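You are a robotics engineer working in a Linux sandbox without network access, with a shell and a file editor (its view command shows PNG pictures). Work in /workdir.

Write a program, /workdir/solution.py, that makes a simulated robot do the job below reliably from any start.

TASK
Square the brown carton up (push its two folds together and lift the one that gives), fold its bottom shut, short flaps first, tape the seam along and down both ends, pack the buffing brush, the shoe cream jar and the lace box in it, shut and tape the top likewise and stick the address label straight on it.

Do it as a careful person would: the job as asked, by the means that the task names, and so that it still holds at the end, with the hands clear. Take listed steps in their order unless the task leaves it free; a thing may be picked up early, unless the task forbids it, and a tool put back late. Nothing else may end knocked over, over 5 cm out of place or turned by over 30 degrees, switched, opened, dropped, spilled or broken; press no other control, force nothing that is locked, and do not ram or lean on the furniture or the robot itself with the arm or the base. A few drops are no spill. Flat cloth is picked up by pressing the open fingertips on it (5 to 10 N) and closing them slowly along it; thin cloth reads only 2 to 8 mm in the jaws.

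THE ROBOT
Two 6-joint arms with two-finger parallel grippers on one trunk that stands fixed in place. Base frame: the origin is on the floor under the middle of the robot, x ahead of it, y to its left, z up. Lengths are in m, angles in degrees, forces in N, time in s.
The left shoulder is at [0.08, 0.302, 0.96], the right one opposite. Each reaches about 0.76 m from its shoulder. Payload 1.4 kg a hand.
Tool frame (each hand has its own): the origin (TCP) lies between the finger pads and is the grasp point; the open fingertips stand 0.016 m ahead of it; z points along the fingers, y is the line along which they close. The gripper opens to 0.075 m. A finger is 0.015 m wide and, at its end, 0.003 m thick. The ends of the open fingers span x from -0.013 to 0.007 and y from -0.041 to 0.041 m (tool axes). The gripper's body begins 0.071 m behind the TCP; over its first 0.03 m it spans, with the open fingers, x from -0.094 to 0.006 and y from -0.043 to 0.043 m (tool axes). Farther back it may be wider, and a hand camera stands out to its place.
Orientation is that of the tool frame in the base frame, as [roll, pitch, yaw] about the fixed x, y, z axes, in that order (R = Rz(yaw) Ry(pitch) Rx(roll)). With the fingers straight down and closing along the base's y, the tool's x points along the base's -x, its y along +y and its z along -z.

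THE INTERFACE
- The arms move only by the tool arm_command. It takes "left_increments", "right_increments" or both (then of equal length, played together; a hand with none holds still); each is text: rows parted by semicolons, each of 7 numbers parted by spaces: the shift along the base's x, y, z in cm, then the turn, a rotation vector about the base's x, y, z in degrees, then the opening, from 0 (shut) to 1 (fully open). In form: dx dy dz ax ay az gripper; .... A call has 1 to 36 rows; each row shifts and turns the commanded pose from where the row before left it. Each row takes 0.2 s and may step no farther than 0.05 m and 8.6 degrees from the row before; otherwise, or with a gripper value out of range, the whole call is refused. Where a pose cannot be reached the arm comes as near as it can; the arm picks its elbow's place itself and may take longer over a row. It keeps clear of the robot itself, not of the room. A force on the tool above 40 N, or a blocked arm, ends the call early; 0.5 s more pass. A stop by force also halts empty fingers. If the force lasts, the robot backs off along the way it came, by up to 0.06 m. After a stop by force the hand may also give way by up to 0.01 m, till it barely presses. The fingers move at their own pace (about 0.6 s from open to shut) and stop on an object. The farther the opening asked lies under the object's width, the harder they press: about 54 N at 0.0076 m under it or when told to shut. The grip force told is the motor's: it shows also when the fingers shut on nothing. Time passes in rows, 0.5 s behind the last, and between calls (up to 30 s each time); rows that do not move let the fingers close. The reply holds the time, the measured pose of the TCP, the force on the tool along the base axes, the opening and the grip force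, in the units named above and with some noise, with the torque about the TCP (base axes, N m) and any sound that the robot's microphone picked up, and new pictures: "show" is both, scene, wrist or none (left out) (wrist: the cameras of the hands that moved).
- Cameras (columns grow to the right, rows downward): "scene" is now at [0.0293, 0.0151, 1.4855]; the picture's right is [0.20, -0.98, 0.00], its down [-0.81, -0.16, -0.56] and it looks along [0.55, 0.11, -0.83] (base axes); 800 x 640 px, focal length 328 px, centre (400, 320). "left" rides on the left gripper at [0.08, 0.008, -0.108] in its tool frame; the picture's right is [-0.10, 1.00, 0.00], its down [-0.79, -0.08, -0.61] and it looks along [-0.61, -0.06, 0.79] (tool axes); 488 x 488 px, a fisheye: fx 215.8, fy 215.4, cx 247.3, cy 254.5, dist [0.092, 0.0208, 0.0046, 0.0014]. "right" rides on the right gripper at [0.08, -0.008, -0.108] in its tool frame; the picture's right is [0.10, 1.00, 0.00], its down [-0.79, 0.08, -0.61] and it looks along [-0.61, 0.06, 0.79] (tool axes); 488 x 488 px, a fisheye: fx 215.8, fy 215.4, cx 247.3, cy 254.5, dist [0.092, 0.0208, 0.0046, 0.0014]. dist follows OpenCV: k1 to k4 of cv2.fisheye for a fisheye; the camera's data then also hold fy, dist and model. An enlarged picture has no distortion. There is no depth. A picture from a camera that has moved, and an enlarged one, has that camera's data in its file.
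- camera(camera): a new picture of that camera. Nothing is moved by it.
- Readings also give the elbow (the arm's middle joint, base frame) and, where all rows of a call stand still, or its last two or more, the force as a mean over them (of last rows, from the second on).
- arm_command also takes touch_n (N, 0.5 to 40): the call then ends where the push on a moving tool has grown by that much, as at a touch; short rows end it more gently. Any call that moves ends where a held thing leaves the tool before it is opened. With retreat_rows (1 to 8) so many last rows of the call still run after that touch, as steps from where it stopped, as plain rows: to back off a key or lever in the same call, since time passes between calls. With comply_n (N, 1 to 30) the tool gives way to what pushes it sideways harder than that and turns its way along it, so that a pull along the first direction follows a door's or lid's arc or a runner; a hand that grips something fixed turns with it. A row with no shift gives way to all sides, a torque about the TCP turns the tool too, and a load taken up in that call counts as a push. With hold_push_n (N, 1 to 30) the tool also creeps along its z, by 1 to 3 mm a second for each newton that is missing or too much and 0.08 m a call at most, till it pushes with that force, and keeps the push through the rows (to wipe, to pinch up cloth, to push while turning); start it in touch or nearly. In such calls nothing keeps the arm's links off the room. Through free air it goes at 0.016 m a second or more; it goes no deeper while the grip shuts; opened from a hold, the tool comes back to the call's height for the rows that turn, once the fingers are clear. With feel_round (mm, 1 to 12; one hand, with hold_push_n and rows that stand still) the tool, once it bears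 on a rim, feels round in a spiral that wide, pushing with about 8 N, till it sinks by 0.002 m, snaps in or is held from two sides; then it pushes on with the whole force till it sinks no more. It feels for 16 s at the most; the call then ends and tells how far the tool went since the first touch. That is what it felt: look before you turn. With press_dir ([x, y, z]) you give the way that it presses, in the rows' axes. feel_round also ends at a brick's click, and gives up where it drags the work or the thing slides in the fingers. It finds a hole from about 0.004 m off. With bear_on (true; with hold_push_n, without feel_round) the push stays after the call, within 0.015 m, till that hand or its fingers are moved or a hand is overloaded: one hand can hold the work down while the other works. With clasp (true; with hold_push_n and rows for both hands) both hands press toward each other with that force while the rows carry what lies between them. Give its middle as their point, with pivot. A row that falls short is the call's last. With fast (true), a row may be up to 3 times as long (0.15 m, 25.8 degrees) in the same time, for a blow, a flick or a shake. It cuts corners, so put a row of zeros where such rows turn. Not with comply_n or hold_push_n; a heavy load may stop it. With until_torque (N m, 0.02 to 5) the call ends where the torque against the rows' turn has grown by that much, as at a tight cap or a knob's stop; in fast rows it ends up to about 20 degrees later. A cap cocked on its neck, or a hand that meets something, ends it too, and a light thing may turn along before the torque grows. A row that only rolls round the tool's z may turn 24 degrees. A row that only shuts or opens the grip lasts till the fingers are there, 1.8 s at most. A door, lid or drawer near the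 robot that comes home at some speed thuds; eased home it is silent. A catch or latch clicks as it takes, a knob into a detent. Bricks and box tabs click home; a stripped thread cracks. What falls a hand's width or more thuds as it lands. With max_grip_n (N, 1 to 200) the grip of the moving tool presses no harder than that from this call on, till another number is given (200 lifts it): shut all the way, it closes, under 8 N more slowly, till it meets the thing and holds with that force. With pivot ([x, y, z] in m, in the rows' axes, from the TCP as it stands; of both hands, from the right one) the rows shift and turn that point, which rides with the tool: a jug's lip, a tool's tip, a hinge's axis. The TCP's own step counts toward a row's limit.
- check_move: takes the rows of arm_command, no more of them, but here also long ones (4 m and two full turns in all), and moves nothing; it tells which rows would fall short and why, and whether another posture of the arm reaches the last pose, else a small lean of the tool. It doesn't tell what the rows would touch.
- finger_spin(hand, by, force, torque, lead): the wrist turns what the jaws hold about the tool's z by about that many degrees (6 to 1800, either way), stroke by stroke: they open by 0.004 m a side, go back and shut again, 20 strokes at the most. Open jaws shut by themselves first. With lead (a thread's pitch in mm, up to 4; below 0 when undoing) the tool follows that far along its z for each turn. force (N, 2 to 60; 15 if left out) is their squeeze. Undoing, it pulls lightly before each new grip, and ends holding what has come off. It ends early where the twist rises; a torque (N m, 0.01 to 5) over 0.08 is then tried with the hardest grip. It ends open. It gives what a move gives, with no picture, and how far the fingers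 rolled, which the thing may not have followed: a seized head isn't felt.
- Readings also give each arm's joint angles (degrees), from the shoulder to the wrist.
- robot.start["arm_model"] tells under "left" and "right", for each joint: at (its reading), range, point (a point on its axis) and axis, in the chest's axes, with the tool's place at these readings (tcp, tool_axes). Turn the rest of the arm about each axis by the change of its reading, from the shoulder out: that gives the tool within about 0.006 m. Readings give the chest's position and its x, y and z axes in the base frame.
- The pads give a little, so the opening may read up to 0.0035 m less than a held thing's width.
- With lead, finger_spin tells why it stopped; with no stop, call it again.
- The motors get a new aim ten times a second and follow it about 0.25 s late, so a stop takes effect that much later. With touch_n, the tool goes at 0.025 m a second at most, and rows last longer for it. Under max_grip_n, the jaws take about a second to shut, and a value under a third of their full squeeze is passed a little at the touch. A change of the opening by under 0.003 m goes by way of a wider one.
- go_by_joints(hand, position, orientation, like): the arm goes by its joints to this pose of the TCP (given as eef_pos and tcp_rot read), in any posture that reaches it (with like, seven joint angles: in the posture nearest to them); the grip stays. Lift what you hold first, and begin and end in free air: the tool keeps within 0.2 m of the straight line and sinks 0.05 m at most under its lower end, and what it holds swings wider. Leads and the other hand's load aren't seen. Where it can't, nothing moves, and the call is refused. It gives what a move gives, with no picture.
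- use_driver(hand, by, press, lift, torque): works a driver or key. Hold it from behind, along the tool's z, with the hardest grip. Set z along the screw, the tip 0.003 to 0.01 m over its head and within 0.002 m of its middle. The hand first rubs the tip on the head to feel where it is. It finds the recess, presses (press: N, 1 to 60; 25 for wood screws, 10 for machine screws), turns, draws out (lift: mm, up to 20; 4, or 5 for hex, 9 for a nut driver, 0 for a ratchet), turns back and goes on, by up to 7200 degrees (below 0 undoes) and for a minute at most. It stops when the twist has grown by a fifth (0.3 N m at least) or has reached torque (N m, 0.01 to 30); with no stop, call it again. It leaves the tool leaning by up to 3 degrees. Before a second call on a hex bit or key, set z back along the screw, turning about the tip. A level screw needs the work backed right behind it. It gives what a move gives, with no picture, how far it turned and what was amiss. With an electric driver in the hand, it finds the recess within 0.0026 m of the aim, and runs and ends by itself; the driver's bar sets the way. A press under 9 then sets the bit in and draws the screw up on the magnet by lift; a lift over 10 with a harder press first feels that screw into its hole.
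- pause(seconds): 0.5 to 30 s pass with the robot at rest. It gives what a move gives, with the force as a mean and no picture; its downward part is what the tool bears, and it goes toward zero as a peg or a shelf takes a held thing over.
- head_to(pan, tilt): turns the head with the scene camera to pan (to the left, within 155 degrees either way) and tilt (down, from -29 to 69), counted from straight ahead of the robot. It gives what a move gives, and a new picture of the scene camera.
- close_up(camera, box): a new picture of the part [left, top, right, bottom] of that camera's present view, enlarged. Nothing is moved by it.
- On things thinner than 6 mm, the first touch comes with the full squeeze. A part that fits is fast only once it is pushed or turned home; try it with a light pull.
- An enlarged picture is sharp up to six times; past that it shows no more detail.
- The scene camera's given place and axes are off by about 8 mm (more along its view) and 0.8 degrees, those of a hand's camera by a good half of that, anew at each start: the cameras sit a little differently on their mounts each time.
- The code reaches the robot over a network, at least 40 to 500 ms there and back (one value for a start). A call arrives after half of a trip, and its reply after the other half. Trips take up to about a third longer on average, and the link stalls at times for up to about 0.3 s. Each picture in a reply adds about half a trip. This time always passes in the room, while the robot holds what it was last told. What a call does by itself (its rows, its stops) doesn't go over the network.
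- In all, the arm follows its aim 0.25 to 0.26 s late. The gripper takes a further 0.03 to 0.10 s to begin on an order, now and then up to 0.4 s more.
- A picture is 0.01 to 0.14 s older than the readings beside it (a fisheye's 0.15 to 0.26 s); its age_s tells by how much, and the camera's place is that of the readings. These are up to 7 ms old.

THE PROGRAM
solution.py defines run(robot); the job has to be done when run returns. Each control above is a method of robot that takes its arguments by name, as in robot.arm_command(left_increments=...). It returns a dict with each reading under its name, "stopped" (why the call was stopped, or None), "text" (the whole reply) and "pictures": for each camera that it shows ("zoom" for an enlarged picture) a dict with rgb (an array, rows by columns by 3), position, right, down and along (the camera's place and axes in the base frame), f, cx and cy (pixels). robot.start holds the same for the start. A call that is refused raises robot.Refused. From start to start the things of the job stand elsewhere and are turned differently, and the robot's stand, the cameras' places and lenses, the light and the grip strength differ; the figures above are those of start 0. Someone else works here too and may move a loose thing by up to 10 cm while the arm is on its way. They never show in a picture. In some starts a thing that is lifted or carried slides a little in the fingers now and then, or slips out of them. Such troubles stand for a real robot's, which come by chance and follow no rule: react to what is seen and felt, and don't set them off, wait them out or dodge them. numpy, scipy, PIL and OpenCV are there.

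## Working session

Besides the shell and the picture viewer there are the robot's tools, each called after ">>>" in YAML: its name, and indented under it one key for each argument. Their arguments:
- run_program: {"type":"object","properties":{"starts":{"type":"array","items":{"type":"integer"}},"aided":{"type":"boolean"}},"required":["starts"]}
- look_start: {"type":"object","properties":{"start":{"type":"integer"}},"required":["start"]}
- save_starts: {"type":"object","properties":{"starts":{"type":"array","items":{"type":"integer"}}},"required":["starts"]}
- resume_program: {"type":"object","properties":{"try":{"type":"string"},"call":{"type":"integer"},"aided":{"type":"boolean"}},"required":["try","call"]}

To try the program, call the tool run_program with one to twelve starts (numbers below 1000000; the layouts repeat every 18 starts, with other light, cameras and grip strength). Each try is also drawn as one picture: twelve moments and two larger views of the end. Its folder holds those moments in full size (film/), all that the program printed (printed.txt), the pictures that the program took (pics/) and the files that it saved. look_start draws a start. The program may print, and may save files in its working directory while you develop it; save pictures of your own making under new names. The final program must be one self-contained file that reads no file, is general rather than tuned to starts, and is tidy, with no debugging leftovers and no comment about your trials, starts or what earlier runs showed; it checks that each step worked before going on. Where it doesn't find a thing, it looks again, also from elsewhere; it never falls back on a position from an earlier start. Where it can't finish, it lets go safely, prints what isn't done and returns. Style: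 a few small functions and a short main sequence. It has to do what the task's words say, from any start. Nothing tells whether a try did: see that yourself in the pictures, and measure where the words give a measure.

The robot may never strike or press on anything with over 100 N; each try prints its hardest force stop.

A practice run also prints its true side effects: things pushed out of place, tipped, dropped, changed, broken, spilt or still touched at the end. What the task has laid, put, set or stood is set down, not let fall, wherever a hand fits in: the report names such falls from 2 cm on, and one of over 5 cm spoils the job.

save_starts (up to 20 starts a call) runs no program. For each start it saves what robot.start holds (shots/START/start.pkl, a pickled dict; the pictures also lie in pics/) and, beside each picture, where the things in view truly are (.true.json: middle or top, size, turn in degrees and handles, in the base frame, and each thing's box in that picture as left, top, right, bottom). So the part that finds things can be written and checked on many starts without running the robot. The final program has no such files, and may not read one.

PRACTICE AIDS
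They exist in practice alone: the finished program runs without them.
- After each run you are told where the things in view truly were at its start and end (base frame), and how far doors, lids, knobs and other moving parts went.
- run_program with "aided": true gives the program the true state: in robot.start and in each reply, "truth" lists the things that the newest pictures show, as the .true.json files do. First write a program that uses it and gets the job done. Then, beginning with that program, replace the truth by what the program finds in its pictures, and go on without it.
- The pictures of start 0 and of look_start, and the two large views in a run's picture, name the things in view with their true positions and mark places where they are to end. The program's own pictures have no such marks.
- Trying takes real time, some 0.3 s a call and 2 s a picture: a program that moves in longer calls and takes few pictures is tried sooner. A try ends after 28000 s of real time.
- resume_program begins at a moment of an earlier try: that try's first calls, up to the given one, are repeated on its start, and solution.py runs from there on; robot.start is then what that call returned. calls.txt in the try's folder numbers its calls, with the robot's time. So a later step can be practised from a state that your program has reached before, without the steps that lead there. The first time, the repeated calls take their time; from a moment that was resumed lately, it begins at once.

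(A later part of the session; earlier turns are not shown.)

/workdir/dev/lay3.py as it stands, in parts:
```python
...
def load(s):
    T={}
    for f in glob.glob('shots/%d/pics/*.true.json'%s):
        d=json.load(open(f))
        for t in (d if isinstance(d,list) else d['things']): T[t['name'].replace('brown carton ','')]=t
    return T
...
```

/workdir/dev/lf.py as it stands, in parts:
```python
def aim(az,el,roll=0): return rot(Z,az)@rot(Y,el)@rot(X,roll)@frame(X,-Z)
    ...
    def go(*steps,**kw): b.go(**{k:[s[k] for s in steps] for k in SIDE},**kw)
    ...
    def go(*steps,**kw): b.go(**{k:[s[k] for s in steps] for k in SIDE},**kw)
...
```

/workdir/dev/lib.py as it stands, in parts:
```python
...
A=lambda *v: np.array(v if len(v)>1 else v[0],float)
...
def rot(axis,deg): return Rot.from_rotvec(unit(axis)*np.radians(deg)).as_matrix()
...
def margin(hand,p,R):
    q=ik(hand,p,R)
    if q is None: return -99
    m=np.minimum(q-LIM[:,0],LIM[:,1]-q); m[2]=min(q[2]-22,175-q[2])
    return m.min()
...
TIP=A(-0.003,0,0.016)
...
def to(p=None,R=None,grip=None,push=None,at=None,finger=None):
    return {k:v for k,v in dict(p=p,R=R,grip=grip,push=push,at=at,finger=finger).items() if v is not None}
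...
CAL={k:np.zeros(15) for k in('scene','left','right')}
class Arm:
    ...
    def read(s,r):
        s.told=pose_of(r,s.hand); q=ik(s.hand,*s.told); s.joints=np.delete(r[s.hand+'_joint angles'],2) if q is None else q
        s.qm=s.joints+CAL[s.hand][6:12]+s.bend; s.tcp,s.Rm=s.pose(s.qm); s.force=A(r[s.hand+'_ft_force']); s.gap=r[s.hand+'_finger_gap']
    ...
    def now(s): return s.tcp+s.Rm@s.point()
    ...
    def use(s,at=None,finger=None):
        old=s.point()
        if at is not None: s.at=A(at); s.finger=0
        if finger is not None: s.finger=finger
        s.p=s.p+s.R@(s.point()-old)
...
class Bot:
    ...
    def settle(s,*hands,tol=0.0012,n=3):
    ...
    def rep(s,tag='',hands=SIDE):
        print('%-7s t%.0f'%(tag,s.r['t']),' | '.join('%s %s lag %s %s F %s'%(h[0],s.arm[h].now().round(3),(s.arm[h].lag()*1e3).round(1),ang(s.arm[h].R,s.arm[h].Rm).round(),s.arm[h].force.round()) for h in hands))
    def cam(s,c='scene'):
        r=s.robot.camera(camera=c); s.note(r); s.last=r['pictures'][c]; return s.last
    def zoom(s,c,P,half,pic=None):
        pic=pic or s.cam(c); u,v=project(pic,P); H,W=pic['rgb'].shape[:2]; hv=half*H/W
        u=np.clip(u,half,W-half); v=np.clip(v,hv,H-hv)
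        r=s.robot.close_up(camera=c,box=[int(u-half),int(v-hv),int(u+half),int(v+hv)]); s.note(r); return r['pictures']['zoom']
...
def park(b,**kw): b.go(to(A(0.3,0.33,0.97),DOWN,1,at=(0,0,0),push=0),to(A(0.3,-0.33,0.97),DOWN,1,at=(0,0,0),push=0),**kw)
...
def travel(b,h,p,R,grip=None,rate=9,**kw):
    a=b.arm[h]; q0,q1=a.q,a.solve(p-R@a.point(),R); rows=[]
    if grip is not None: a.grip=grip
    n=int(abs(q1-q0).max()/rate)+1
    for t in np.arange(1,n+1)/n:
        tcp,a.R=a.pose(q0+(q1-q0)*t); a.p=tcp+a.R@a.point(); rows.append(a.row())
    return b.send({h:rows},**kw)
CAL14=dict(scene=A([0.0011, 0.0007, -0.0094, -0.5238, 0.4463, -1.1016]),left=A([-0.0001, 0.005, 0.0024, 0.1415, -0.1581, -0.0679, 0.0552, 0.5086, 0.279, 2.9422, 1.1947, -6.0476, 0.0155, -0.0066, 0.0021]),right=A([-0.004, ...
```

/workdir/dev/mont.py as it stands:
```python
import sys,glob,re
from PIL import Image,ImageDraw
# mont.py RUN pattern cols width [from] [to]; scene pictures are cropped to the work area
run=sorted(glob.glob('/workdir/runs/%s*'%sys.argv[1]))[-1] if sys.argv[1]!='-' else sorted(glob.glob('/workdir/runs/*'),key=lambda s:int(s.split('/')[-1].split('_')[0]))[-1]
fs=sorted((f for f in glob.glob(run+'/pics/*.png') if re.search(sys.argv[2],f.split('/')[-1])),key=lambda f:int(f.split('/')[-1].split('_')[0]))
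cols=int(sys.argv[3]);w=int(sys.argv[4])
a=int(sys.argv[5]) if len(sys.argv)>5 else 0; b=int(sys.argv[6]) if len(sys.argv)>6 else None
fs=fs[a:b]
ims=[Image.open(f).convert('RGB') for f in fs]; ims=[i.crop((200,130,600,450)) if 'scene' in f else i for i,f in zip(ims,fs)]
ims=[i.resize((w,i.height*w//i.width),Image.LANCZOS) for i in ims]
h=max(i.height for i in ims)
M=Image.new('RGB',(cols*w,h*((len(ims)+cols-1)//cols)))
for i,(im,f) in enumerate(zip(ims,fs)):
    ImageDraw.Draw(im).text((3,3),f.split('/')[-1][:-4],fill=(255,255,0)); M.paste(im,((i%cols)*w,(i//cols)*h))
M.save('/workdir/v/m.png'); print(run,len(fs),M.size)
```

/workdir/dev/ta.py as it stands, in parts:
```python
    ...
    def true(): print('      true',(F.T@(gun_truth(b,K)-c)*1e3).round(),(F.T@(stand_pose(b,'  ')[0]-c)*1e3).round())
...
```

```bash
cd /workdir; for f in ta cal clr rect; do echo "#### $f"; cat dev/$f.py; done; cat dev/mk.sh; ls runs | tr '\n' ' '; sed -n '190,$p' solution.py; cat runs/068_start14/printed.txt | head -30
```

```text
#### ta
def fetch_gun(b,u):
    travel(b,'right',A(0.42,-0.43,0.93),DOWN,0.8)
    p,G,K=take_gun(b,1,10,4); b.go(right=to(p+Z*0.08),v=0.05)
    b.go(right=[to(A(0.42,-0.40,0.90),rot(Z,-140)@K),to(A(0.47,-0.30,1.07),gun_R(u,90)@K)]); b.R.use(K.T@(ROLLER-GRIP)); return K
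LOG=[]
def gun_truth(b,K,fix=False):
    b.cam(); t=b.truth['red tape gun']; G=b.R.Rm@K.T; mine=b.R.tcp-G@GRIP; hd=A(t['handles'][0])-t['centre']
    LOG.append((b.R.joints.tolist(),b.R.push.tolist(),b.R.at.tolist(),t))
    w=np.cross(unit(G@A(-0.097,-0.018,0)),unit(hd)); roller=A(t['centre'])+Rot.from_rotvec(w).as_matrix()@G@ROLLER
    if fix: b.R.use(b.R.Rm.T@(roller-b.R.tcp))
    return roller
def stiffness(a): J=jac(a.hand,a.q,a.point())[:3]; return np.linalg.inv(J@np.diag(1/STIFF)@J.T)
def felt(a):
    J=jac(a.hand,a.q,a.point())[:3]; tau=np.radians(a.q-a.qm)*STIFF; W=1/np.sqrt(STIFF)
    return a.push+np.linalg.lstsq(J.T*W[:,None],tau*W,rcond=None)[0]
def tape(b,c,yaw):
    F=rot(Z,yaw); u=F@Y; K=fetch_gun(b,u); R=b.R; state=dict(T=0.,side=0.)
    def at(l,h,e,push=0): return to(c+u*l+Z*h,gun_R(u,e)@K,push=push)
    def show(tag,zoom=True):
        b.carton(tag)
        if zoom: b.zoom('scene',R.now(),75,b.last)
    def step(l,h,e,way,N,tries=2):
        w=np.radians(way); t=np.cos(w)*u+np.sin(w)*Z; n=np.cos(w)*Z-np.sin(w)*u
        for _ in range(tries):
            b.go(right=at(l,h,e,t*state['T']+F@X*state['side']-n*N),v=0.04); err=R.lag(); k=stiffness(R)@(err-n*(n@err))
            state['T']=np.clip(state['T']+0.5*k@t,0,2); state['side']=np.clip(state['side']+0.5*k@F@X,-3,3)
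            if np.linalg.norm(err-n*(n@err))<0.005: break
        print('   l %4.0f h %3.0f at'%(l*1e3,h*1e3),(F.T@(R.now()-c)*1e3).round(),'T %.1f side %.1f'%(state['T'],state['side']),'felt',(F.T@felt(R)).round(1))
        if np.linalg.norm(R.lag())>0.022: show('lost'); raise SystemExit
    b.go(right=[at(-0.175,0.03,88),at(-0.16,-0.04,88)]); b.settle('right'); gun_truth(b,K,True); b.go(right=at(-0.145,-0.045,88)); b.settle('right'); print('moved',stand_pose(b),c,yaw)
    def true(): print('      true',(F.T@(gun_truth(b,K)-c)*1e3).round(),(F.T@(stand_pose(b,'  ')[0]-c)*1e3).round())
    for N in(0,1,1.5,2,2.5,3,3.5,4): print('N',N); step(-0.1256,-0.05,88,90,N,1)
    true()
    for h in np.arange(-0.045,-0.004,0.005): step(-0.1256,h,88,90,4,1)
    true()
    step(-0.1256,0.004,88,90,0,1); state.update(T=0,side=0); step(-0.122,0.018,88,45,0,1); step(-0.102,0.019,88,0,0,2)
    for N in(1,1.5,2,2.5,3,3.5,4): print('N',N); step(-0.102,0.016,88,0,N,1)
    true()
    for l in(-0.096,-0.09,-0.084,-0.078,-0.072,-0.066,-0.06,-0.04): step(l,0.016,88,0,6,1)
    true()
    b.go(to(push=0),v=0.05); T=F@aim(-133,26); spot=c+F@A(0.055,0.02,0.004)
    b.go([to(b.L.p+Z*0.02+u*0.03),to(spot+Z*0.02-T[:,2]*0.06,T,0,at=TIP)],w=60)
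    for l,e in((-0.01,82),(0.02,70),(0.05,55),(0.075,43),(0.085,36)): step(l,0.016,e,0,6)
    b.go([to(spot+Z*0.012),to(spot),to(push=-Z*12)],v=0.06); b.rep('hold'); true()
    for l in(0.09,0.095,0.1,0.105): step(l,0.016,36,0,4,1)
    step(0.108,0.016,36,0,0,1); step(0.12,0.017,36,-30,0,1); step(0.13,0.004,36,-60,0,2); step(0.128,-0.008,36,-90,0,2)
    for N in(1,1.5,2,2.5,3,3.5,4,4.5): print('N',N); step(0.1256,-0.008,36,-90,N,1)
    true()
    for h in np.arange(-0.013,-0.056,-0.005): step(0.1256,h,36,-90,4.5,1)
    true(); show('down'); step(0.1256,-0.05,36,-90,0,1)
    b.go([to(push=0),to(spot+Z*0.03-T[:,2]*0.08),to(A(0.42,0.25,0.97),aim(-40,60))],w=60)
    for e in(42,48,54,60,66): step(0.1256,-0.05,e,-90,0,1)
    for l,h in((0.14,-0.04),(0.16,-0.02),(0.17,0),(0.17,0.03)): step(l,h,60,-90,0,1)
    b.go(right=at(0.17,0.06,62),v=0.08); b.go(right=[at(0,0.08,80),at(-0.2,0.08,88)]); b.carton('away'); b.zoom('scene',c,75,b.last)
    return K
#### cal
from scipy.optimize import least_squares
def axes(pic): return np.column_stack([pic['right'],pic['down'],pic['along']])
def bearings(pic,uv):
    x=(uv[...,0]+0.5-pic['cx'])/pic['f']; y=(uv[...,1]+0.5-pic['cy'])/pic.get('fy',pic['f']); r=np.hypot(x,y)+1e-9; t=np.arctan(r)
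    if 'dist' in pic:
        t=np.linspace(0,1.4,400); t=np.interp(r,t*np.polyval([*pic['dist'][::-1],1],t*t),t)
    return np.stack([np.sin(t)*x/r,np.sin(t)*y/r,np.cos(t)],-1)
def features(pic):
    g=cv2.cvtColor(pic['rgb'],cv2.COLOR_RGB2GRAY); mask=None
    if 'dist' in pic:
        mask=cv2.circle(np.zeros_like(g),(247,254),262,255,-1); cv2.fillPoly(mask,[np.array([(170,205),(200,205),(205,345),(300,345),(300,205),(340,205),(430,300),(430,488),(70,488),(70,300)])],0)
    kp,d=cv2.SIFT_create(1500,contrastThreshold=0.015,enable_precise_upscale=True).detectAndCompute(g,mask)
    return bearings(pic,np.array([k.pt for k in kp])),np.sqrt(d/d.sum(1,keepdims=True))
def ray_miss(t,b1,b2):
    n1,n2=np.cross(t,b1),np.cross(t,b2)
    return (n1*b2).sum(-1)/np.sqrt((n1**2).sum(-1)+(n2**2).sum(-1)+1e-12)
def matches(views):
    F=[features(pic) for _,_,pic in views]; out=[]
    for i,(name,_,P) in enumerate(views):
        for j,(_,_,Q) in enumerate(views[:i]):
            S=F[i][1]@F[j][1].T; k=S.argmax(1); rows=np.arange(len(k)); best=S[rows,k]; mutual=S.argmax(0)[k]==rows
            S[rows,k]=0; ok=mutual&(1-best<0.64*(1-S.max(1))); b1,b2=F[i][0][ok],F[j][0][k[ok]]
            near=abs(ray_miss(Q['position']-P['position'],b1@axes(P).T,b2@axes(Q).T))<0.2; b1,b2=b1[near],b2[near]
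            if name=='scene' or len(b1)<12: continue
            _,good=cv2.findEssentialMat(b1[:,:2]/b1[:,2:],b2[:,:2]/b2[:,2:],np.eye(3),cv2.RANSAC,0.999,0.006)
            if good is not None and good.sum()>=12: out+=[(i,j,*u,*v) for u,v,g in zip(b1,b2,good) if g]
    return np.array(out)
def true_camera(cal,name,q,pic):
    x=cal[name]; p,R=A(pic['position']),axes(pic)
    if name!='scene':
        p0,R0=fk(name,q); p1,R1=fk(name,q+x[6:12]); p,R=p1+x[12:]+R1@R0.T@(p-p0),R1@R0.T@R
    return p+R@x[:3],R@Rot.from_rotvec(x[3:6],degrees=True).as_matrix()
def solve_cal(views,M):
    I,J=M[:,:2].astype(int).T
    spread=np.r_[[0.008]*3,[0.8]*3,np.tile([0.004]*3+[0.4]*3+[0.5,0.5,0.5,3,3,4]+[0.012,0.012,0.006],2)]
    def named(x): return dict(zip(('scene','left','right'),np.split(x*spread,[6,21])))
    def miss(x):
        P,R=map(np.array,zip(*(true_camera(named(x),*v) for v in views)))
        return ray_miss(P[J]-P[I],np.einsum('nij,nj->ni',R[I],M[:,2:5]),np.einsum('nij,nj->ni',R[J],M[:,5:]))
    x=np.zeros(36)
    for s in(0.05,0.015,0.005,0.0025):
        def cost(x): r=miss(x)/s; return np.r_[0.5*np.sign(r)*np.sqrt(np.log1p(r*r)),x]
        x=least_squares(cost,x,max_nfev=10,ftol=1e-4).x
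    return named(x),abs(miss(x))
#### clr
import os,pickle,itertools; os.chdir('/workdir')
for f in('lib','lf','gun','tp'): exec(open('dev/%s.py'%f).read())
def hand_balls(hand,p,R,g):
    w=0.0375*g
    B=[(x,s*(w+y),z,r) for s in(1,-1) for x,y,z,r in((-0.003,0.002,0.01,0.006),(-0.03,0.008,-0.025,0.012),(-0.075,0.016,-0.058,0.014),(-0.006,0.016,-0.058,0.014))]
    B+=[(x,y,-0.086,0.017) for x in(-0.08,-0.044,-0.008) for y in(-0.028,0.028)]+[(-0.044,0,-0.125,0.035),(-0.044,0,-0.1663,0.045),(0.08,0,-0.108,0.02),(0.035,0,-0.125,0.01)]
    B=np.array(B); B[:,:3]=p+B[:,:3]@R.T; q=ik(hand,p,R)
    if q is None: return B
    s=SIDE[hand]; j1,j2,j4,j5,j6,j7=np.radians(q); e=A(np.cos(j1),-s*np.sin(j1),0); up=lambda t: np.sin(t)*e+np.cos(t)*Z
    w6=p+R@A(-0.044,0,-0.1663); w5=w6-0.074*up(j2+j4+j5)
    return np.vstack([B,[(*w5,0.045),(*(w5-0.08*up(j2+j4)),0.04)]])
def clearance(B,boxes):
    best=(B[:,2]-B[:,3]).min()-TABLE+0.01
    for c,Q,h in boxes:
        d=abs((B[:,:3]-c)@Q)-h; best=min(best,(np.linalg.norm(np.maximum(d,0),axis=1)+np.minimum(d.max(1),0)-B[:,3]).min())
    return best*1e3
def pose(h,xy,yaw,k,t,style,lift=0,out=0,shut=True):
    s=SIDE[h]; R=box_R(yaw,k+t); phi,iota,spot=style
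    C=A(*xy,rest_height(R,shut)+lift); T=box_R(yaw,phi/90+t)@frame(rot(Z,-s*iota)@X,y=-s*Z)
    return C+R@(X*spot+Y*s*(HALF_L+out))-T@TIP,T
marks=[(0,0,0.025),(0,0,0),(0.4,0.018,0),(0.7,0.018,0),(1,0,0),(1,0,0.025)]
#### rect
import sys,pickle,glob; sys.path.insert(0,'dev')
from lib import *
def rectify(pic,o,ex,ey,w,h,res):
    """image with ex to the right, ey up; o at the centre"""
    u,v=np.meshgrid((np.arange(int(w/res))-w/res/2)*res,(h/res/2-np.arange(int(h/res)))*res)
    uv=project(pic,o+u[...,None]*ex+v[...,None]*ey).astype(np.float32)
    return cv2.remap(pic['rgb'],uv[...,0],uv[...,1],cv2.INTER_LINEAR)
def grid(im,res,step=0.02):
    im=im.copy();H,W=im.shape[:2]
    for k in range(-20,21):
        x=int(W/2+k*step/res);y=int(H/2-k*step/res)
        if 0<=x<W: im[::3,x]=255; cv2.putText(im,str(int(k*step*1000)),(x+1,10),0,0.35,(255,255,0))
        if 0<=y<H: im[y,::3]=255; cv2.putText(im,str(int(k*step*1000)),(0,y-1),0,0.35,(255,255,0))
    return im
def last_run(): return sorted(glob.glob('/workdir/runs/*'),key=lambda s:int(s.split('/')[-1].split('_')[0]))[-1]
def save(im,f='v/a.png'): cv2.imwrite(f,im[...,::-1])
#!/bin/bash
# builds solution.py from the library and an experiment read from stdin
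cat /workdir/dev/lib.py - > /workdir/solution.py; python3 -m py_compile /workdir/solution.py
002_start8 003_start8 004_start8 005_start8 006_start8 007_start8 008_start8 009_start8 010_start8 011_start8 012_start8 013_start8 014_start14 015_start14 016_start14 017_start14 018_start14 019_start4 020_start14 021_start14 022_start103 022_start14 023_start14 024_start14 025_start14 026_start14 027_start14 028_start14 029_start14 030_start14 031_start14 032_start14 033_start14 034_start14 035_start14 036_start14 037_start14 038_start14 039_start14 040_start14 041_start14 041_start21 041_start4 041_start8 042_start14 043_start14 044_start14 045_start14 046_start14 047_start14 048_start14 049_start14 050_start14 051_start14 052_start14 053_start14 054_start14 055_start14 056_start14 057_start14 058_start14 059_start14 060_start14 061_start14 062_start14 063_start14 064_start14 065_start14 066_start14 067_start14 068_start14 CAL14=dict(scene=A([0.0011, 0.0007, -0.0094, -0.5238, 0.4463, -1.1016]),left=A([-0.0001, 0.005, 0.0024, 0.1415, -0.1581, -0.0679, 0.0552, 0.5086, 0.279, 2.9422, 1.1947, -6.0476, 0.0155, -0.0066, 0.0021]),right=A([-0.004, -0.0029, 0.0042, -0.154, 0.1618, -0.2078, -0.0222, 1.0205, 0.0302, -2.6403, -0.7302, 2.1214, -0.0075, -0.007, 0.0095]))
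def aim(az,el,roll=0): return rot(Z,az)@rot(Y,el)@rot(X,roll)@frame(X,-Z)
def stand_pose(b,tag='look'):
    b.carton(tag); t=b.truth['brown carton']; yaw=(t['yaw']+180)%180-90; c=A(t['centre'])
    return c+rot(Z,yaw)@X*0.0765*(1 if c[2]>0.83 else -1)+Z*0.0505,yaw
def pinch(c,yaw,s,th=0,out=0,grip=None,push=0,k=1):
    F=rot(Z,yaw); Q=rot(Y,-s*th); R=F@Q@aim(-90*k,47)
    return to(c+F@(X*s*0.0765+Q@A(0,0.068*k,0.058))-R[:,2]*out,R,grip,push=-Z*push if np.isscalar(push) else push,at=(0,0,0))
def on_flap(c,yaw,s,th,r,l,off=0):
    return c+rot(Z,yaw)@(X*s*0.0765+rot(Y,-s*th)@A(s*(0.004+off),l,r))
def on_short(c,yaw,s,th,N=0,V=0,off=0,r=0.052):
    F=rot(Z,yaw); o=F@Y*s; t=np.radians(th); e=np.cos(t)*Z-o*np.sin(t); n=o*np.cos(t)+Z*np.sin(t)
    return to(c-Z*0.004+o*0.1117+e*r+n*(0.005+off),F@aim(-s*90,np.interp(th,(0,60,120),(35,55,72))),0,at=TIP,push=-n*N-Z*V)
def crease(b,h,force=5.5):
    c,yaw=stand_pose(b); F=rot(Z,yaw); s=SIDE[h]; o=F@Y*s; g='right' if s>0 else 'left'
    def step(th,N=0,V=0,off=0):
        return {h:on_short(c,yaw,s,th,N,V,off),g:to(c-Z*0.03-o*(0.1157+off),F@aim(s*90,35),0,at=TIP,push=o*N*max(np.cos(np.radians(th)),0))}
    def go(*steps,**kw): b.go(**{k:[s[k] for s in steps] for k in SIDE},**kw)
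    go(step(0,off=0.04),step(0,off=0.012),w=70); b.settle('left','right',n=1)
    go(step(0),step(5,force,2),step(15,force,2),step(30,3,2.5),step(45,2,2),step(60,1,2),step(75,0,2),step(90,0,2),step(100,0,2),v=0.05)
    go(*[step(t) for t in(90,70,50)],step(30,off=0.04),v=0.12); b.carton('free')
def deep(b,h):
    c,yaw=stand_pose(b); F=rot(Z,yaw); s=SIDE[h]; o=F@Y*s; H=c-Z*0.004+o*0.1117; g='right' if s>0 else 'left'
    def step(th,N=0,off=0,r=0.052): return {h:on_short(c,yaw,s,th,N,0,off,r),g:pinch(c,yaw,-1,push=o*N*np.cos(np.radians(th))-Z*2,k=-s)}
    def go(*steps,**kw): b.go(**{k:[s[k] for s in steps] for k in SIDE},**kw)
    b.go(**{h:[step(30,off=0.04)[h],step(45,off=0.01)[h]],g:[pinch(c,yaw,-1,0,0.06,0.45,k=-s),pinch(c,yaw,-1,k=-s)]},w=70); b.settle('left','right',n=1); b.go(**{g:to(grip=0)}); b.rep('by')
    go(step(60,1),step(75,2),step(90,2),step(105,2),step(120,2),step(132,2,r=0.055),step(141,3,r=0.057),v=0.05)
    b.robot.pause(seconds=25); c1,y1=stand_pose(b,'most')
    d=(c1-Z*0.004+rot(Z,y1)@Y*s*0.1117-b.arm[h].now()); print('   d %.0f h %.0f'%(d@o*1e3,d[2]*1e3),(c1-c).round(3),b.arm[h].force.round())
    go(*[step(t) for t in(130,110,90,60)],step(40,off=0.04),v=0.12); b.go(**{g:to(grip=0.45,push=0)}); 
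    if h=='left': b.go(**{g:pinch(c,yaw,-1,0,0.06,k=-s)})
def longs(b,xy,yaw):
    c0,yaw0=stand_pose(b); c=A(*xy,c0[2]); F=rot(Z,yaw); L,R=b.L,b.R
    b.go(pinch(c0,yaw0,-1),to(A(0.35,-0.33,1.0),aim(20,60),0,at=TIP),w=70); b.settle('left',n=1); b.go(to(grip=0)); b.rep('pinch',['left'])
    b.go([pinch(c0+(c-c0)*t,yaw0+(yaw-yaw0)*t,-1) for t in(0.33,0.66,1)],v=0.08,w=20); b.settle('left',n=1)
    b.go(pinch(c,yaw,-1,push=3)); stand_pose(b)
    for th in(15,30,42): b.go(pinch(c,yaw,-1,th,push=7),w=20); b.carton('roll%d'%th)
    b.go(pinch(c,yaw,-1,21),w=30); b.go(to(grip=0.4)); b.go(pinch(c,yaw,-1,21,0.06),v=0.1); b.carton('let go')
    c,yaw=stand_pose(b); F=rot(Z,yaw)
    def press(th,N=0,off=0,back=0): return to(on_flap(c,yaw,-1,th,0.058,-0.08-back,off),F@aim(0,55),0,at=TIP,push=F@rot(Y,th)@X*N)
    b.go([pinch(c,yaw,1,0,0.06),pinch(c,yaw,1)],[press(15,0,0.04,0.08),press(15,0,0.012)],w=70); b.settle('left','right',n=1); b.go(to(grip=0))
    need=lambda th: np.interp(th,(18,45,60,90),(0,5,6.3,8)); TH=(30,45,60,75,90)
    b.go([to(push=-F@X*0.7*need(t)*np.cos(np.radians(t))) for t in TH],[press(t,need(t)) for t in TH]+[press(90,11)],v=0.05); b.carton('near'); b.rep()
    for th in(15,30,42): b.go(pinch(c,yaw,1,th,push=4),w=20); b.carton('roll%d'%th)
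    b.go(pinch(c,yaw,1,21),w=30); b.go(to(grip=0.4)); b.go(pinch(c,yaw,1,21,0.06),v=0.1); b.carton('let go')
    c,yaw=stand_pose(b); F=rot(Z,yaw); T=F@aim(-90,52); f=1 if T[:,1]@F@X>0 else -1
    def hook(th,N=0,off=0,l=0.045): return to(on_flap(c,yaw,1,th,0.06,l,off),T,0.44,at=TIP,finger=f,push=-F@rot(Y,-th)@X*N)
    b.go([hook(15,0,0.012,0.15),hook(15,0,0.012)],w=70); b.settle('left',n=1); b.rep('by')
    for th in TH: b.go(hook(th,need(th)),v=0.05); print('   hook',th,(F.T@(L.now()-c)*1e3).round(),(F.T@L.lag()*1e3).round()); b.carton('   ')
    b.go(to(at=TIP,push=-Z*16)); b.carton('held'); b.rep()
    b.go(right=[press(90),press(90,0,0.08),to(A(0.35,-0.33,1.0),DOWN,1,at=(0,0,0))],w=70); b.carton('alone'); b.rep(); b.zoom('scene',c,90,b.last)
ROLLER=A(0.1415,-0.0505,0.003); GRIP=A(-0.047,-0.018,-0.002); GUN_COM=A(0.02,0,0)
def gun_pose(b):
    t=b.truth['red tape gun']; print('gun',t['centre'],t['yaw'],t['tilt']); return A(t['centre']),rot(Z,t['yaw'])
def grip_frame(flip,tilt):
    g=np.radians(tilt); return frame(A(np.sin(g),0,-np.cos(g)),X*flip)
def gun_R(u,h):
    h=np.radians(h); gx=-(np.cos(h)*u+np.sin(h)*Z); gz=np.cross(Z,u); return np.column_stack([gx,np.cross(gz,gx),gz])
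def take_gun(b,flip,tilt,weight=3):
    b.cam(); c,G=gun_pose(b); K=grip_frame(flip,tilt); p=c+G@GRIP; R=b.R
    print('margin',margin('right',p,G@K),margin('right',p+Z*0.07,G@K))
    b.go(right=[to(p+Z*0.07,G@K,0.8,at=(0,0,0)),to(p+Z*0.04)],w=70); b.settle('right',n=1); b.go(right=to(p),v=0.06); b.settle('right',n=1); b.rep('at',['right'])
    b.go(right=to(grip=0)); print('gap',R.gap,b.r['right_grip_force'],b.robot.pause(seconds=0.6)['right_ft_force'])
    R.load=(weight,K.T@(GUN_COM-GRIP)); return p,G,K
def lay_gun(b,p,G,K):
    b.go(right=[to(p+Z*0.04,G@K,at=(0,0,0)),to(p+Z*0.015)],v=0.1); b.settle('right',n=1); b.rep('over',['right']); b.cam(); gun_pose(b)
    b.R.load=None; b.go(right=to(p),v=0.04); b.rep('laid',['right']); b.go(right=to(grip=0.8)); b.go(right=to(p+Z*0.08),v=0.1)
def run(robot):
    CAL.update(CAL14); b=Bot(robot); park(b,w=60); t=b.truth['address label']; F=rot(Z,t['yaw']+90); c=A(t['centre']); e=c-F@X*0.057
    b.zoom('scene',c,45); b.zoom('scene',A(0.67,-0.12,0.78),45,b.last)
    L=b.L
    for p,R in((e+A(-0.03,0.10,0.02),aim(-60,25)),(e+A(-0.08,0.0,0.03),aim(-8,50))):
        b.go(to(p,R,1,at=(0,0,0))); b.settle('left',n=1); b.zoom('left',e+X*0.02,80)
```

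```bash
cd /workdir; cat > /tmp/l1.py <<'E'
import pickle,json,glob
exec(open('dev/lib.py').read()); exec(open('dev/lf.py').read())
for s in range(18):
    T={}
    for f in glob.glob('shots/%d/pics/*.true.json'%s):
        d=json.load(open(f)); d=d if isinstance(d,list) else d.get('things',d)
        for t in d: T[t['name']]=t
    if s==0: print(T.keys()); print(T['address label']); 
    t=T.get('address label')
    if not t: print(s,'none'); continue
    yaw=t['yaw']+90; F=rot(Z,yaw); e=A(t['centre'])-F@X*0.050
    out=[]
    for el in(10,20,25,30,35,40,45):
        out.append([round(min(margin('left',e,aim(yaw,el,r)),margin('left',e-aim(yaw,el,r)[:,2]*0.04,aim(yaw,el,r)))) for r in(90,-90)])
    print(s,e.round(2),round(yaw),out)
print('lay')
for yaw,c in((0,A(0.45,-0.05,0.85)),(45,A(0.46,-0.115,0.85)),(45,A(0.45,-0.03,0.85)),(90,A(0.45,0,0.85))):
  for s in(1,-1):
    F=rot(Z,yaw); e=c+F@A(s*0.039,0.05,0)
    print(yaw,s,[[round(margin('left',e,aim(yaw-90,el,r))) for r in(90,-90)] for el in(10,20,25,30,35,40,45)])
E
python3 /tmp/l1.py
```

```text
dict_keys(['buffing brush', 'brown carton inside', 'shoe cream jar', 'lace box', 'address label', 'brown carton back bottom flap', 'brown carton back wall', 'brown carton left bottom flap', 'brown carton front bottom flap', 'brown carton back top flap', 'brown carton left wall', 'label feeder', 'red tape gun', 'brown carton front top flap', 'brown carton left top flap'])
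{'name': 'address label', 'centre': [0.589, 0.418, 0.815], 'size': [0.076, 0.114, 0.0], 'yaw': -76.0, 'tilt': 0, 'foot_top_z': [0.814, 0.816], 'box': [277, 287, 317, 329]}
0 [0.54 0.41 0.82] 14 [[-8, -9], [14, 13], [26, 25], [33, 31], [33, 31], [34, 31], [34, 31]]
1 [0.45 0.28 0.82] 15 [[-18, -39], [11, -10], [20, 7], [22, 10], [25, 13], [29, 15], [33, 14]]
2 [0.48 0.34 0.82] 0 [[-29, -24], [-3, 2], [12, 16], [17, 20], [20, 23], [25, 28], [29, 32]]
3 [0.52 0.35 0.82] -7 [[-19, -9], [6, 15], [19, 28], [22, 33], [21, 36], [21, 40], [20, 45]]
4 [0.43 0.34 0.82] 0 [[-49, -40], [-20, -11], [-1, 7], [6, 9], [9, 13], [13, 17], [18, 21]]
5 [0.53 0.26 0.82] -5 [[-14, -14], [9, 9], [22, 22], [30, 30], [32, 32], [33, 33], [33, 33]]
6 [0.61 0.21 0.82] 14 [[18, 6], [40, 17], [45, 15], [48, 13], [50, 12], [52, 10], [53, 9]]
7 [0.38 0.34 0.82] -1 [[-79, -56], [-56, -24], [-30, -2], [-7, 0], [-4, 3], [1, 8], [6, 12]]
8 [0.53 0.34 0.82] 0 [[-15, -11], [9, 12], [21, 24], [29, 32], [29, 35], [29, 36], [29, 37]]
9 [0.48 0.24 0.82] 0 [[-20, -29], [6, -3], [20, 12], [23, 17], [26, 21], [30, 25], [35, 25]]
10 [0.43 0.24 0.82] 0 [[-33, -48], [-4, -19], [11, -1], [13, 6], [16, 9], [20, 13], [24, 18]]
11 [0.43 0.24 0.82] 0 [[-33, -48], [-4, -19], [11, -1], [13, 6], [16, 9], [20, 13], [24, 18]]
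12 [0.43 0.28 0.82] 0 [[-44, -48], [-15, -19], [3, 0], [8, 6], [11, 9], [15, 14], [20, 18]]
13 [0.45 0.2  0.82] -4 [[-25, -39], [2, -11], [16, 6], [18, 11], [21, 14], [25, 18], [30, 23]]
14 [0.47 0.24 0.82] -8 [[-31, -31], [-4, -4], [11, 11], [16, 16], [19, 19], [23, 23], [28, 28]]
15 [0.59 0.35 0.82] -22 [[5, 19], [14, 42], [11, 47], [9, 50], [7, 53], [5, 56], [4, 58]]
16 [0.53 0.2  0.82] 13 [[6, -10], [30, 15], [41, 13], [45, 11], [48, 9], [52, 8], [57, 7]]
17 [0.5  0.27 0.82] 31 [[13, -9], [33, 5], [36, 1], [40, -2], [44, -4], [49, -6], [53, -7]]
lay
0 1 [[2, 17], [-14, 24], [-19, 28], [-23, 33], [-25, 37], [-27, 42], [-28, 42]]
0 -1 [[7, 19], [-8, 26], [-13, 30], [-17, 34], [-19, 39], [-21, 43], [-22, 48]]
45 1 [[11, 12], [29, 31], [29, 33], [29, 33], [29, 34], [29, 35], [30, 35]]
45 -1 [[13, 11], [32, 28], [34, 28], [35, 28], [36, 28], [37, 27], [37, 27]]
45 1 [[-2, 4], [19, 25], [25, 36], [25, 39], [24, 41], [24, 42], [24, 43]]
45 -1 [[-2, -2], [19, 19], [30, 31], [32, 32], [32, 33], [32, 33], [33, 34]]
90 1 [[21, 1], [34, 6], [38, 2], [41, -1], [45, -3], [49, -5], [53, -7]]
90 -1 [[25, 12], [30, -1], [34, -5], [38, -9], [42, -12], [46, -14], [50, -15]]
```

View /workdir/shots/14/pics/000_scene.png

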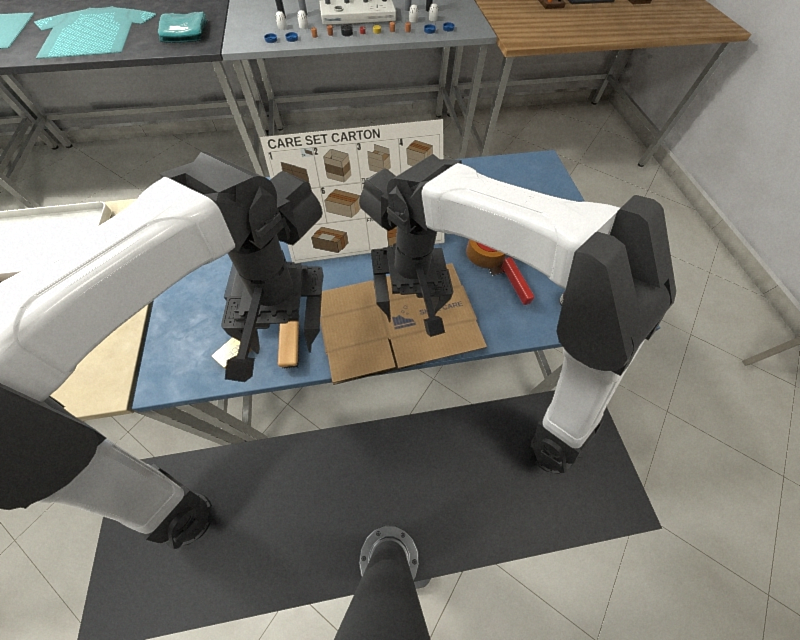

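```bash
cd /workdir; (cat dev/lf.py; cat <<'E'
def run(robot):
    CAL.update(CAL14); b=Bot(robot); park(b,w=60); b.cam(); t=b.truth['address label']; yaw=t['yaw']+90; F=rot(Z,yaw); c=A(t['centre']); e=c-F@X*0.044
    L=b.L; T=aim(yaw,38,-90)
    b.go(right=to(A(0.42,0.02,0.86),aim(60,40),1,at=(0,0,0)),w=60)
    def show(tag):
        b.rep(tag,['left']); b.zoom('scene',L.now()+X*0.03,55); print('    ',b.truth.get('address label'),L.gap); b.zoom('right',L.now()+L.R[:,2]*0.03,70)
    L.use(TIP); travel(b,'left',e-F@X*0.05+Z*0.05,T,0.4); b.go(to(e-F@X*0.03)); b.settle('left'); b.go(to(e),v=0.05); b.settle('left',n=1); show('at')
    b.go(to(grip=0)); b.robot.pause(seconds=0.6); show('shut')
    b.go(to(e+Z*0.025+F@X*0.004),v=0.04); show('up25')
    b.go(to(e+Z*0.06+F@X*0.015),v=0.04); show('up60')
    b.go(to(e+Z*0.10+F@X*0.03),v=0.04); show('up100')
    b.go(to(e+Z*0.12-F@X*0.04),v=0.08); show('back')
    g=A(0.43,0.02,0.7535); G=rot(Z,-45); T=aim(-45,38,-90)
    b.go(to(g+Z*0.13,T),to(A(0.33,-0.14,0.83),aim(25,45))); b.settle('left',n=1); show('over')
    for h in(0.06,0.03,0.01,0.002): b.go(to(g+Z*h),v=0.05); show('h%d'%(h*1e3))
    b.go(to(grip=0.15)); show('open')
    b.go(to(g-G@X*0.03+Z*0.003),v=0.03); show('out')
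    b.go(to(g-G@X*0.05+Z*0.08),v=0.08); show('away')
E
) | dev/mk.sh
```

```text
(no output)
```

>>> run_program:
  starts: [14]
  aided: true

```text
start 14: the program ran to its end; ended at 71 s after 81 calls; force stops 0; side effects: none; picture: runs/069_start14/film.png
truly, at the start (base frame, m): buffing brush middle [0.392, 0.166, 0.757], turned -3.0 degrees; brown carton inside top [0.372, -0.023, 0.818], turned -85.0 degrees; shoe cream jar middle [0.402, -0.534, 0.76], turned -166.0 degrees; lace box middle [0.396, 0.291, 0.752], turned 132.0 degrees; address label middle [0.518, 0.237, 0.815], turned -98.0 degrees; brown carton back bottom flap middle [0.341, -0.176, 0.751], turned to 0.0 degrees (shut 90.0, open 0.0); brown carton front bottom flap middle [0.328, -0.027, 0.742], turned to 0.0 degrees (shut 90.0, open 0.0); brown carton left bottom flap middle [0.329, 0.009, 0.748], turned to 0.0 degrees (shut 90.0, open 0.0); brown carton back wall middle [0.429, -0.169, 0.751], turned to 178.0 degrees (shut 90.0, open 0.0); brown carton left wall middle [0.413, 0.016, 0.748], turned to 2.0 degrees (shut 90.0, open 0.0); brown carton back top flap middle [0.518, -0.161, 0.751], turned to 0.0 degrees (shut 90.0, open 0.0); brown carton front top flap middle [0.505, -0.012, 0.742], turned to 0.0 degrees (shut 90.0, open 0.0); brown carton left top flap middle [0.498, 0.023, 0.748], turned to 0.0 degrees (shut 90.0, open 0.0); label feeder middle [0.543, 0.233, 0.777], turned -98.0 degrees; red tape gun middle [0.556, -0.381, 0.769], turned 8.0 degrees; leaflet middle [0.736, -0.05, 0.873], turned -89.0 degrees
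truly, at the end (base frame, m): buffing brush middle [0.386, 0.172, 0.757], turned 0.0 degrees; brown carton inside top [0.335, 0.006, 0.818], turned -71.0 degrees; shoe cream jar middle [0.402, -0.534, 0.76], turned -166.0 degrees; lace box middle [0.396, 0.291, 0.752], turned 132.0 degrees; address label middle [0.412, 0.042, 0.751], turned -120.0 degrees; brown carton back bottom flap middle [0.341, -0.15, 0.751], turned to 0.0 degrees (shut 90.0, open 0.0); brown carton left wall middle [0.366, 0.054, 0.748], turned to 2.0 degrees (shut 90.0, open 0.0); brown carton right bottom flap middle [0.356, -0.182, 0.745], turned to 0.3 degrees (shut 90.0, open 0.0); brown carton left top flap middle [0.446, 0.081, 0.748], turned to -0.2 degrees (shut 90.0, open 0.0); brown carton back wall middle [0.425, -0.121, 0.751], turned to 178.0 degrees (shut 90.0, open 0.0); brown carton front top flap middle [0.461, 0.049, 0.742], turned to 0.0 degrees (shut 90.0, open 0.0); brown carton left bottom flap middle [0.285, 0.027, 0.748], turned to 0.0 degrees (shut 90.0, open 0.0); brown carton front bottom flap middle [0.293, -0.008, 0.742], turned to 0.3 degrees (shut 90.0, open 0.0); brown carton back top flap middle [0.509, -0.092, 0.751], turned to 0.0 degrees (shut 90.0, open 0.0); label feeder middle [0.543, 0.233, 0.777], turned -98.0 degrees; red tape gun middle [0.556, -0.381, 0.769], turned 8.0 degrees
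truly, parts that move: brown carton back bottom flap turns from 90 (shut) to 0 (open) degrees: 0 at the start, 0 to 0 on the way, 0 at the end; brown carton front bottom flap turns from 90 (shut) to 0 (open) degrees: 0 at the start, 0 to 0.4 on the way, 0.3 at the end; brown carton left bottom flap turns from 90 (shut) to 0 (open) degrees: 0 at the start, 0 to 0 on the way, 0 at the end; brown carton back wall turns from 90 (shut) to 0 (open) degrees: 178 at the start, 178 to 178 on the way, 178 at the end; brown carton left wall turns from 90 (shut) to 0 (open) degrees: 2 at the start, 2 to 2 on the way, 2 at the end; brown carton back top flap turns from 90 (shut) to 0 (open) degrees: 0 at the start, 0 to 0 on the way, 0 at the end; brown carton front top flap turns from 90 (shut) to 0 (open) degrees: 0 at the start, 0 to 0 on the way, 0 at the end; brown carton left top flap turns from 90 (shut) to 0 (open) degrees: 0 at the start, -0.5 to 0 on the way, -0.2 at the end
address label', 'centre': [0.521, 0.238, 0.848], 'size': [0.076, 0.114, 0.0], 'yaw': -97.0, 'tilt': 36, 'foot_top_z': [0.815, 0.88]} 0.0
up100   t33 l [0.504 0.239 0.913] lag [ 0.6 -0.1  2.2] [-0. -0.  0.] F [-2.  0. -2.]
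     {'name': 'address label', 'centre': [0.529, 0.237, 0.879], 'size': [0.076, 0.114, 0.0], 'yaw': -97.0, 'tilt': 49, 'foot_top_z': [0.837, 0.92]} 0.0
back    t37 l [0.434 0.251 0.932] lag [ 0.6 -1.8  2.8] [-0. -0. -0.] F [4. 0. 1.]
     {'name': 'address label', 'centre': [0.46, 0.246, 0.898], 'size': [0.076, 0.114, 0.0], 'yaw': -97.0, 'tilt': 49, 'foot_top_z': [0.856, 0.939]} 0.0
over    t42 l [0.431 0.02  0.884] lag [-0.7  0.4 -0.3] [0. 0. 0.] F [-2.  1.  2.]
     {'name': 'address label', 'centre': [0.45, 0.001, 0.85], 'size': [0.076, 0.114, 0.0], 'yaw': -134.0, 'tilt': 49, 'foot_top_z': [0.809, 0.892]} 0.0
h60     t46 l [0.427 0.019 0.81 ] lag [3.1 0.9 3.4] [-0. -0.  0.] F [-1.  0.  3.]
     {'name': 'address label', 'centre': [0.452, -0.005, 0.785], 'size': [0.076, 0.114, 0.0], 'yaw': -134.0, 'tilt': 36, 'foot_top_z': [0.752, 0.818]} 0.0
h30     t50 l [0.428 0.018 0.781] lag [1.6 1.7 2.4] [-0. -0.  0.] F [-1.  2.  2.]
     {'name': 'address label', 'centre': [0.458, -0.01, 0.771], 'size': [0.076, 0.114, 0.0], 'yaw': -134.0, 'tilt': 18, 'foot_top_z': [0.753, 0.789]} 0.0
h10     t53 l [0.429 0.016 0.766] lag [ 0.7  3.8 -2.7] [ 0. -0.  0.] F [-2.  2.  4.]
     {'name': 'address label', 'centre': [0.46, -0.013, 0.763], 'size': [0.076, 0.114, 0.0], 'yaw': -134.0, 'tilt': 2, 'foot_top_z': [0.75, 0.775]} 0.0
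h2      t56 l [0.434 0.013 0.765] lag [-4.3  7.4 -9.7] [1. 1. 0.] F [-1.  1.  5.]
     {'name': 'address label', 'centre': [0.464, -0.017, 0.762], 'size': [0.076, 0.114, 0.0], 'yaw': -135.0, 'tilt': 2, 'foot_top_z': [0.75, 0.774]} 0.0
open    t60 l [0.433 0.014 0.76 ] lag [-3.5  5.7 -5. ] [1. 1. 0.] F [-1.  0.  1.]
     {'name': 'address label', 'centre': [0.463, -0.015, 0.757], 'size': [0.076, 0.114, 0.0], 'yaw': -135.0, 'tilt': 2, 'foot_top_z': [0.75, 0.765]} 0.0111
out     t64 l [0.406 0.038 0.757] lag [ 2.4  2.8 -0.2] [0. 0. 0.] F [ 2. -2. -2.]
     {'name': 'address label', 'centre': [0.441, 0.011, 0.755], 'size': [0.076, 0.114, 0.0], 'yaw': -128.0, 'tilt': 2, 'foot_top_z': [0.75, 0.761]} 0.0111
away    t68 l [0.391 0.054 0.83 ] lag [3.7 1.1 3.6] [-0. -0.  0.] F [ 2. -2. -3.]
     {'name': 'address label', 'centre': [0.412, 0.042, 0.751], 'size': [0.076, 0.114, 0.0], 'yaw': -120.0, 'tilt': 2, 'foot_top_z': [0.749, 0.754]} 0.0111
```

```bash
cd /workdir; head -12 runs/069_start14/printed.txt; python3 dev/mont.py 069_start14 zoom 6 330
```

```text
at      t16 l [0.476 0.243 0.815] lag [-1.2 -0.4 -0.3] [ 0. -0.  0.] F [-1. -1.  1.]
     {'name': 'address label', 'centre': [0.518, 0.237, 0.815], 'size': [0.076, 0.114, 0.0], 'yaw': -98.0, 'tilt': 0, 'foot_top_z': [0.814, 0.816]} 0.0306
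shut    t19 l [0.48  0.242 0.828] lag [ -5.6   1.4 -13.2] [1. 3. 1.] F [-6.  2.  6.]
     {'name': 'address label', 'centre': [0.521, 0.237, 0.826], 'size': [0.076, 0.114, 0.0], 'yaw': -98.0, 'tilt': 0, 'foot_top_z': [0.815, 0.837]} 0.0
up25    t24 l [0.483 0.241 0.843] lag [-4.3  1.7 -2.7] [1. 1. 0.] F [ 2.  1. -4.]
     {'name': 'address label', 'centre': [0.522, 0.238, 0.832], 'size': [0.076, 0.114, 0.0], 'yaw': -97.0, 'tilt': 15, 'foot_top_z': [0.815, 0.848]} 0.0
up60    t28 l [0.488 0.241 0.873] lag [ 1.8 -0.3  2.4] [-0. -0.  0.] F [-0.  0. -3.]
     {'name': 'address label', 'centre': [0.521, 0.238, 0.848], 'size': [0.076, 0.114, 0.0], 'yaw': -97.0, 'tilt': 36, 'foot_top_z': [0.815, 0.88]} 0.0
up100   t33 l [0.504 0.239 0.913] lag [ 0.6 -0.1  2.2] [-0. -0.  0.] F [-2.  0. -2.]
     {'name': 'address label', 'centre': [0.529, 0.237, 0.879], 'size': [0.076, 0.114, 0.0], 'yaw': -97.0, 'tilt': 49, 'foot_top_z': [0.837, 0.92]} 0.0
back    t37 l [0.434 0.251 0.932] lag [ 0.6 -1.8  2.8] [-0. -0. -0.] F [4. 0. 1.]
     {'name': 'address label', 'centre': [0.46, 0.246, 0.898], 'size': [0.076, 0.114, 0.0], 'yaw': -97.0, 'tilt': 49, 'foot_top_z': [0.856, 0.939]} 0.0
/workdir/runs/069_start14 28 (1980, 1650)
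```

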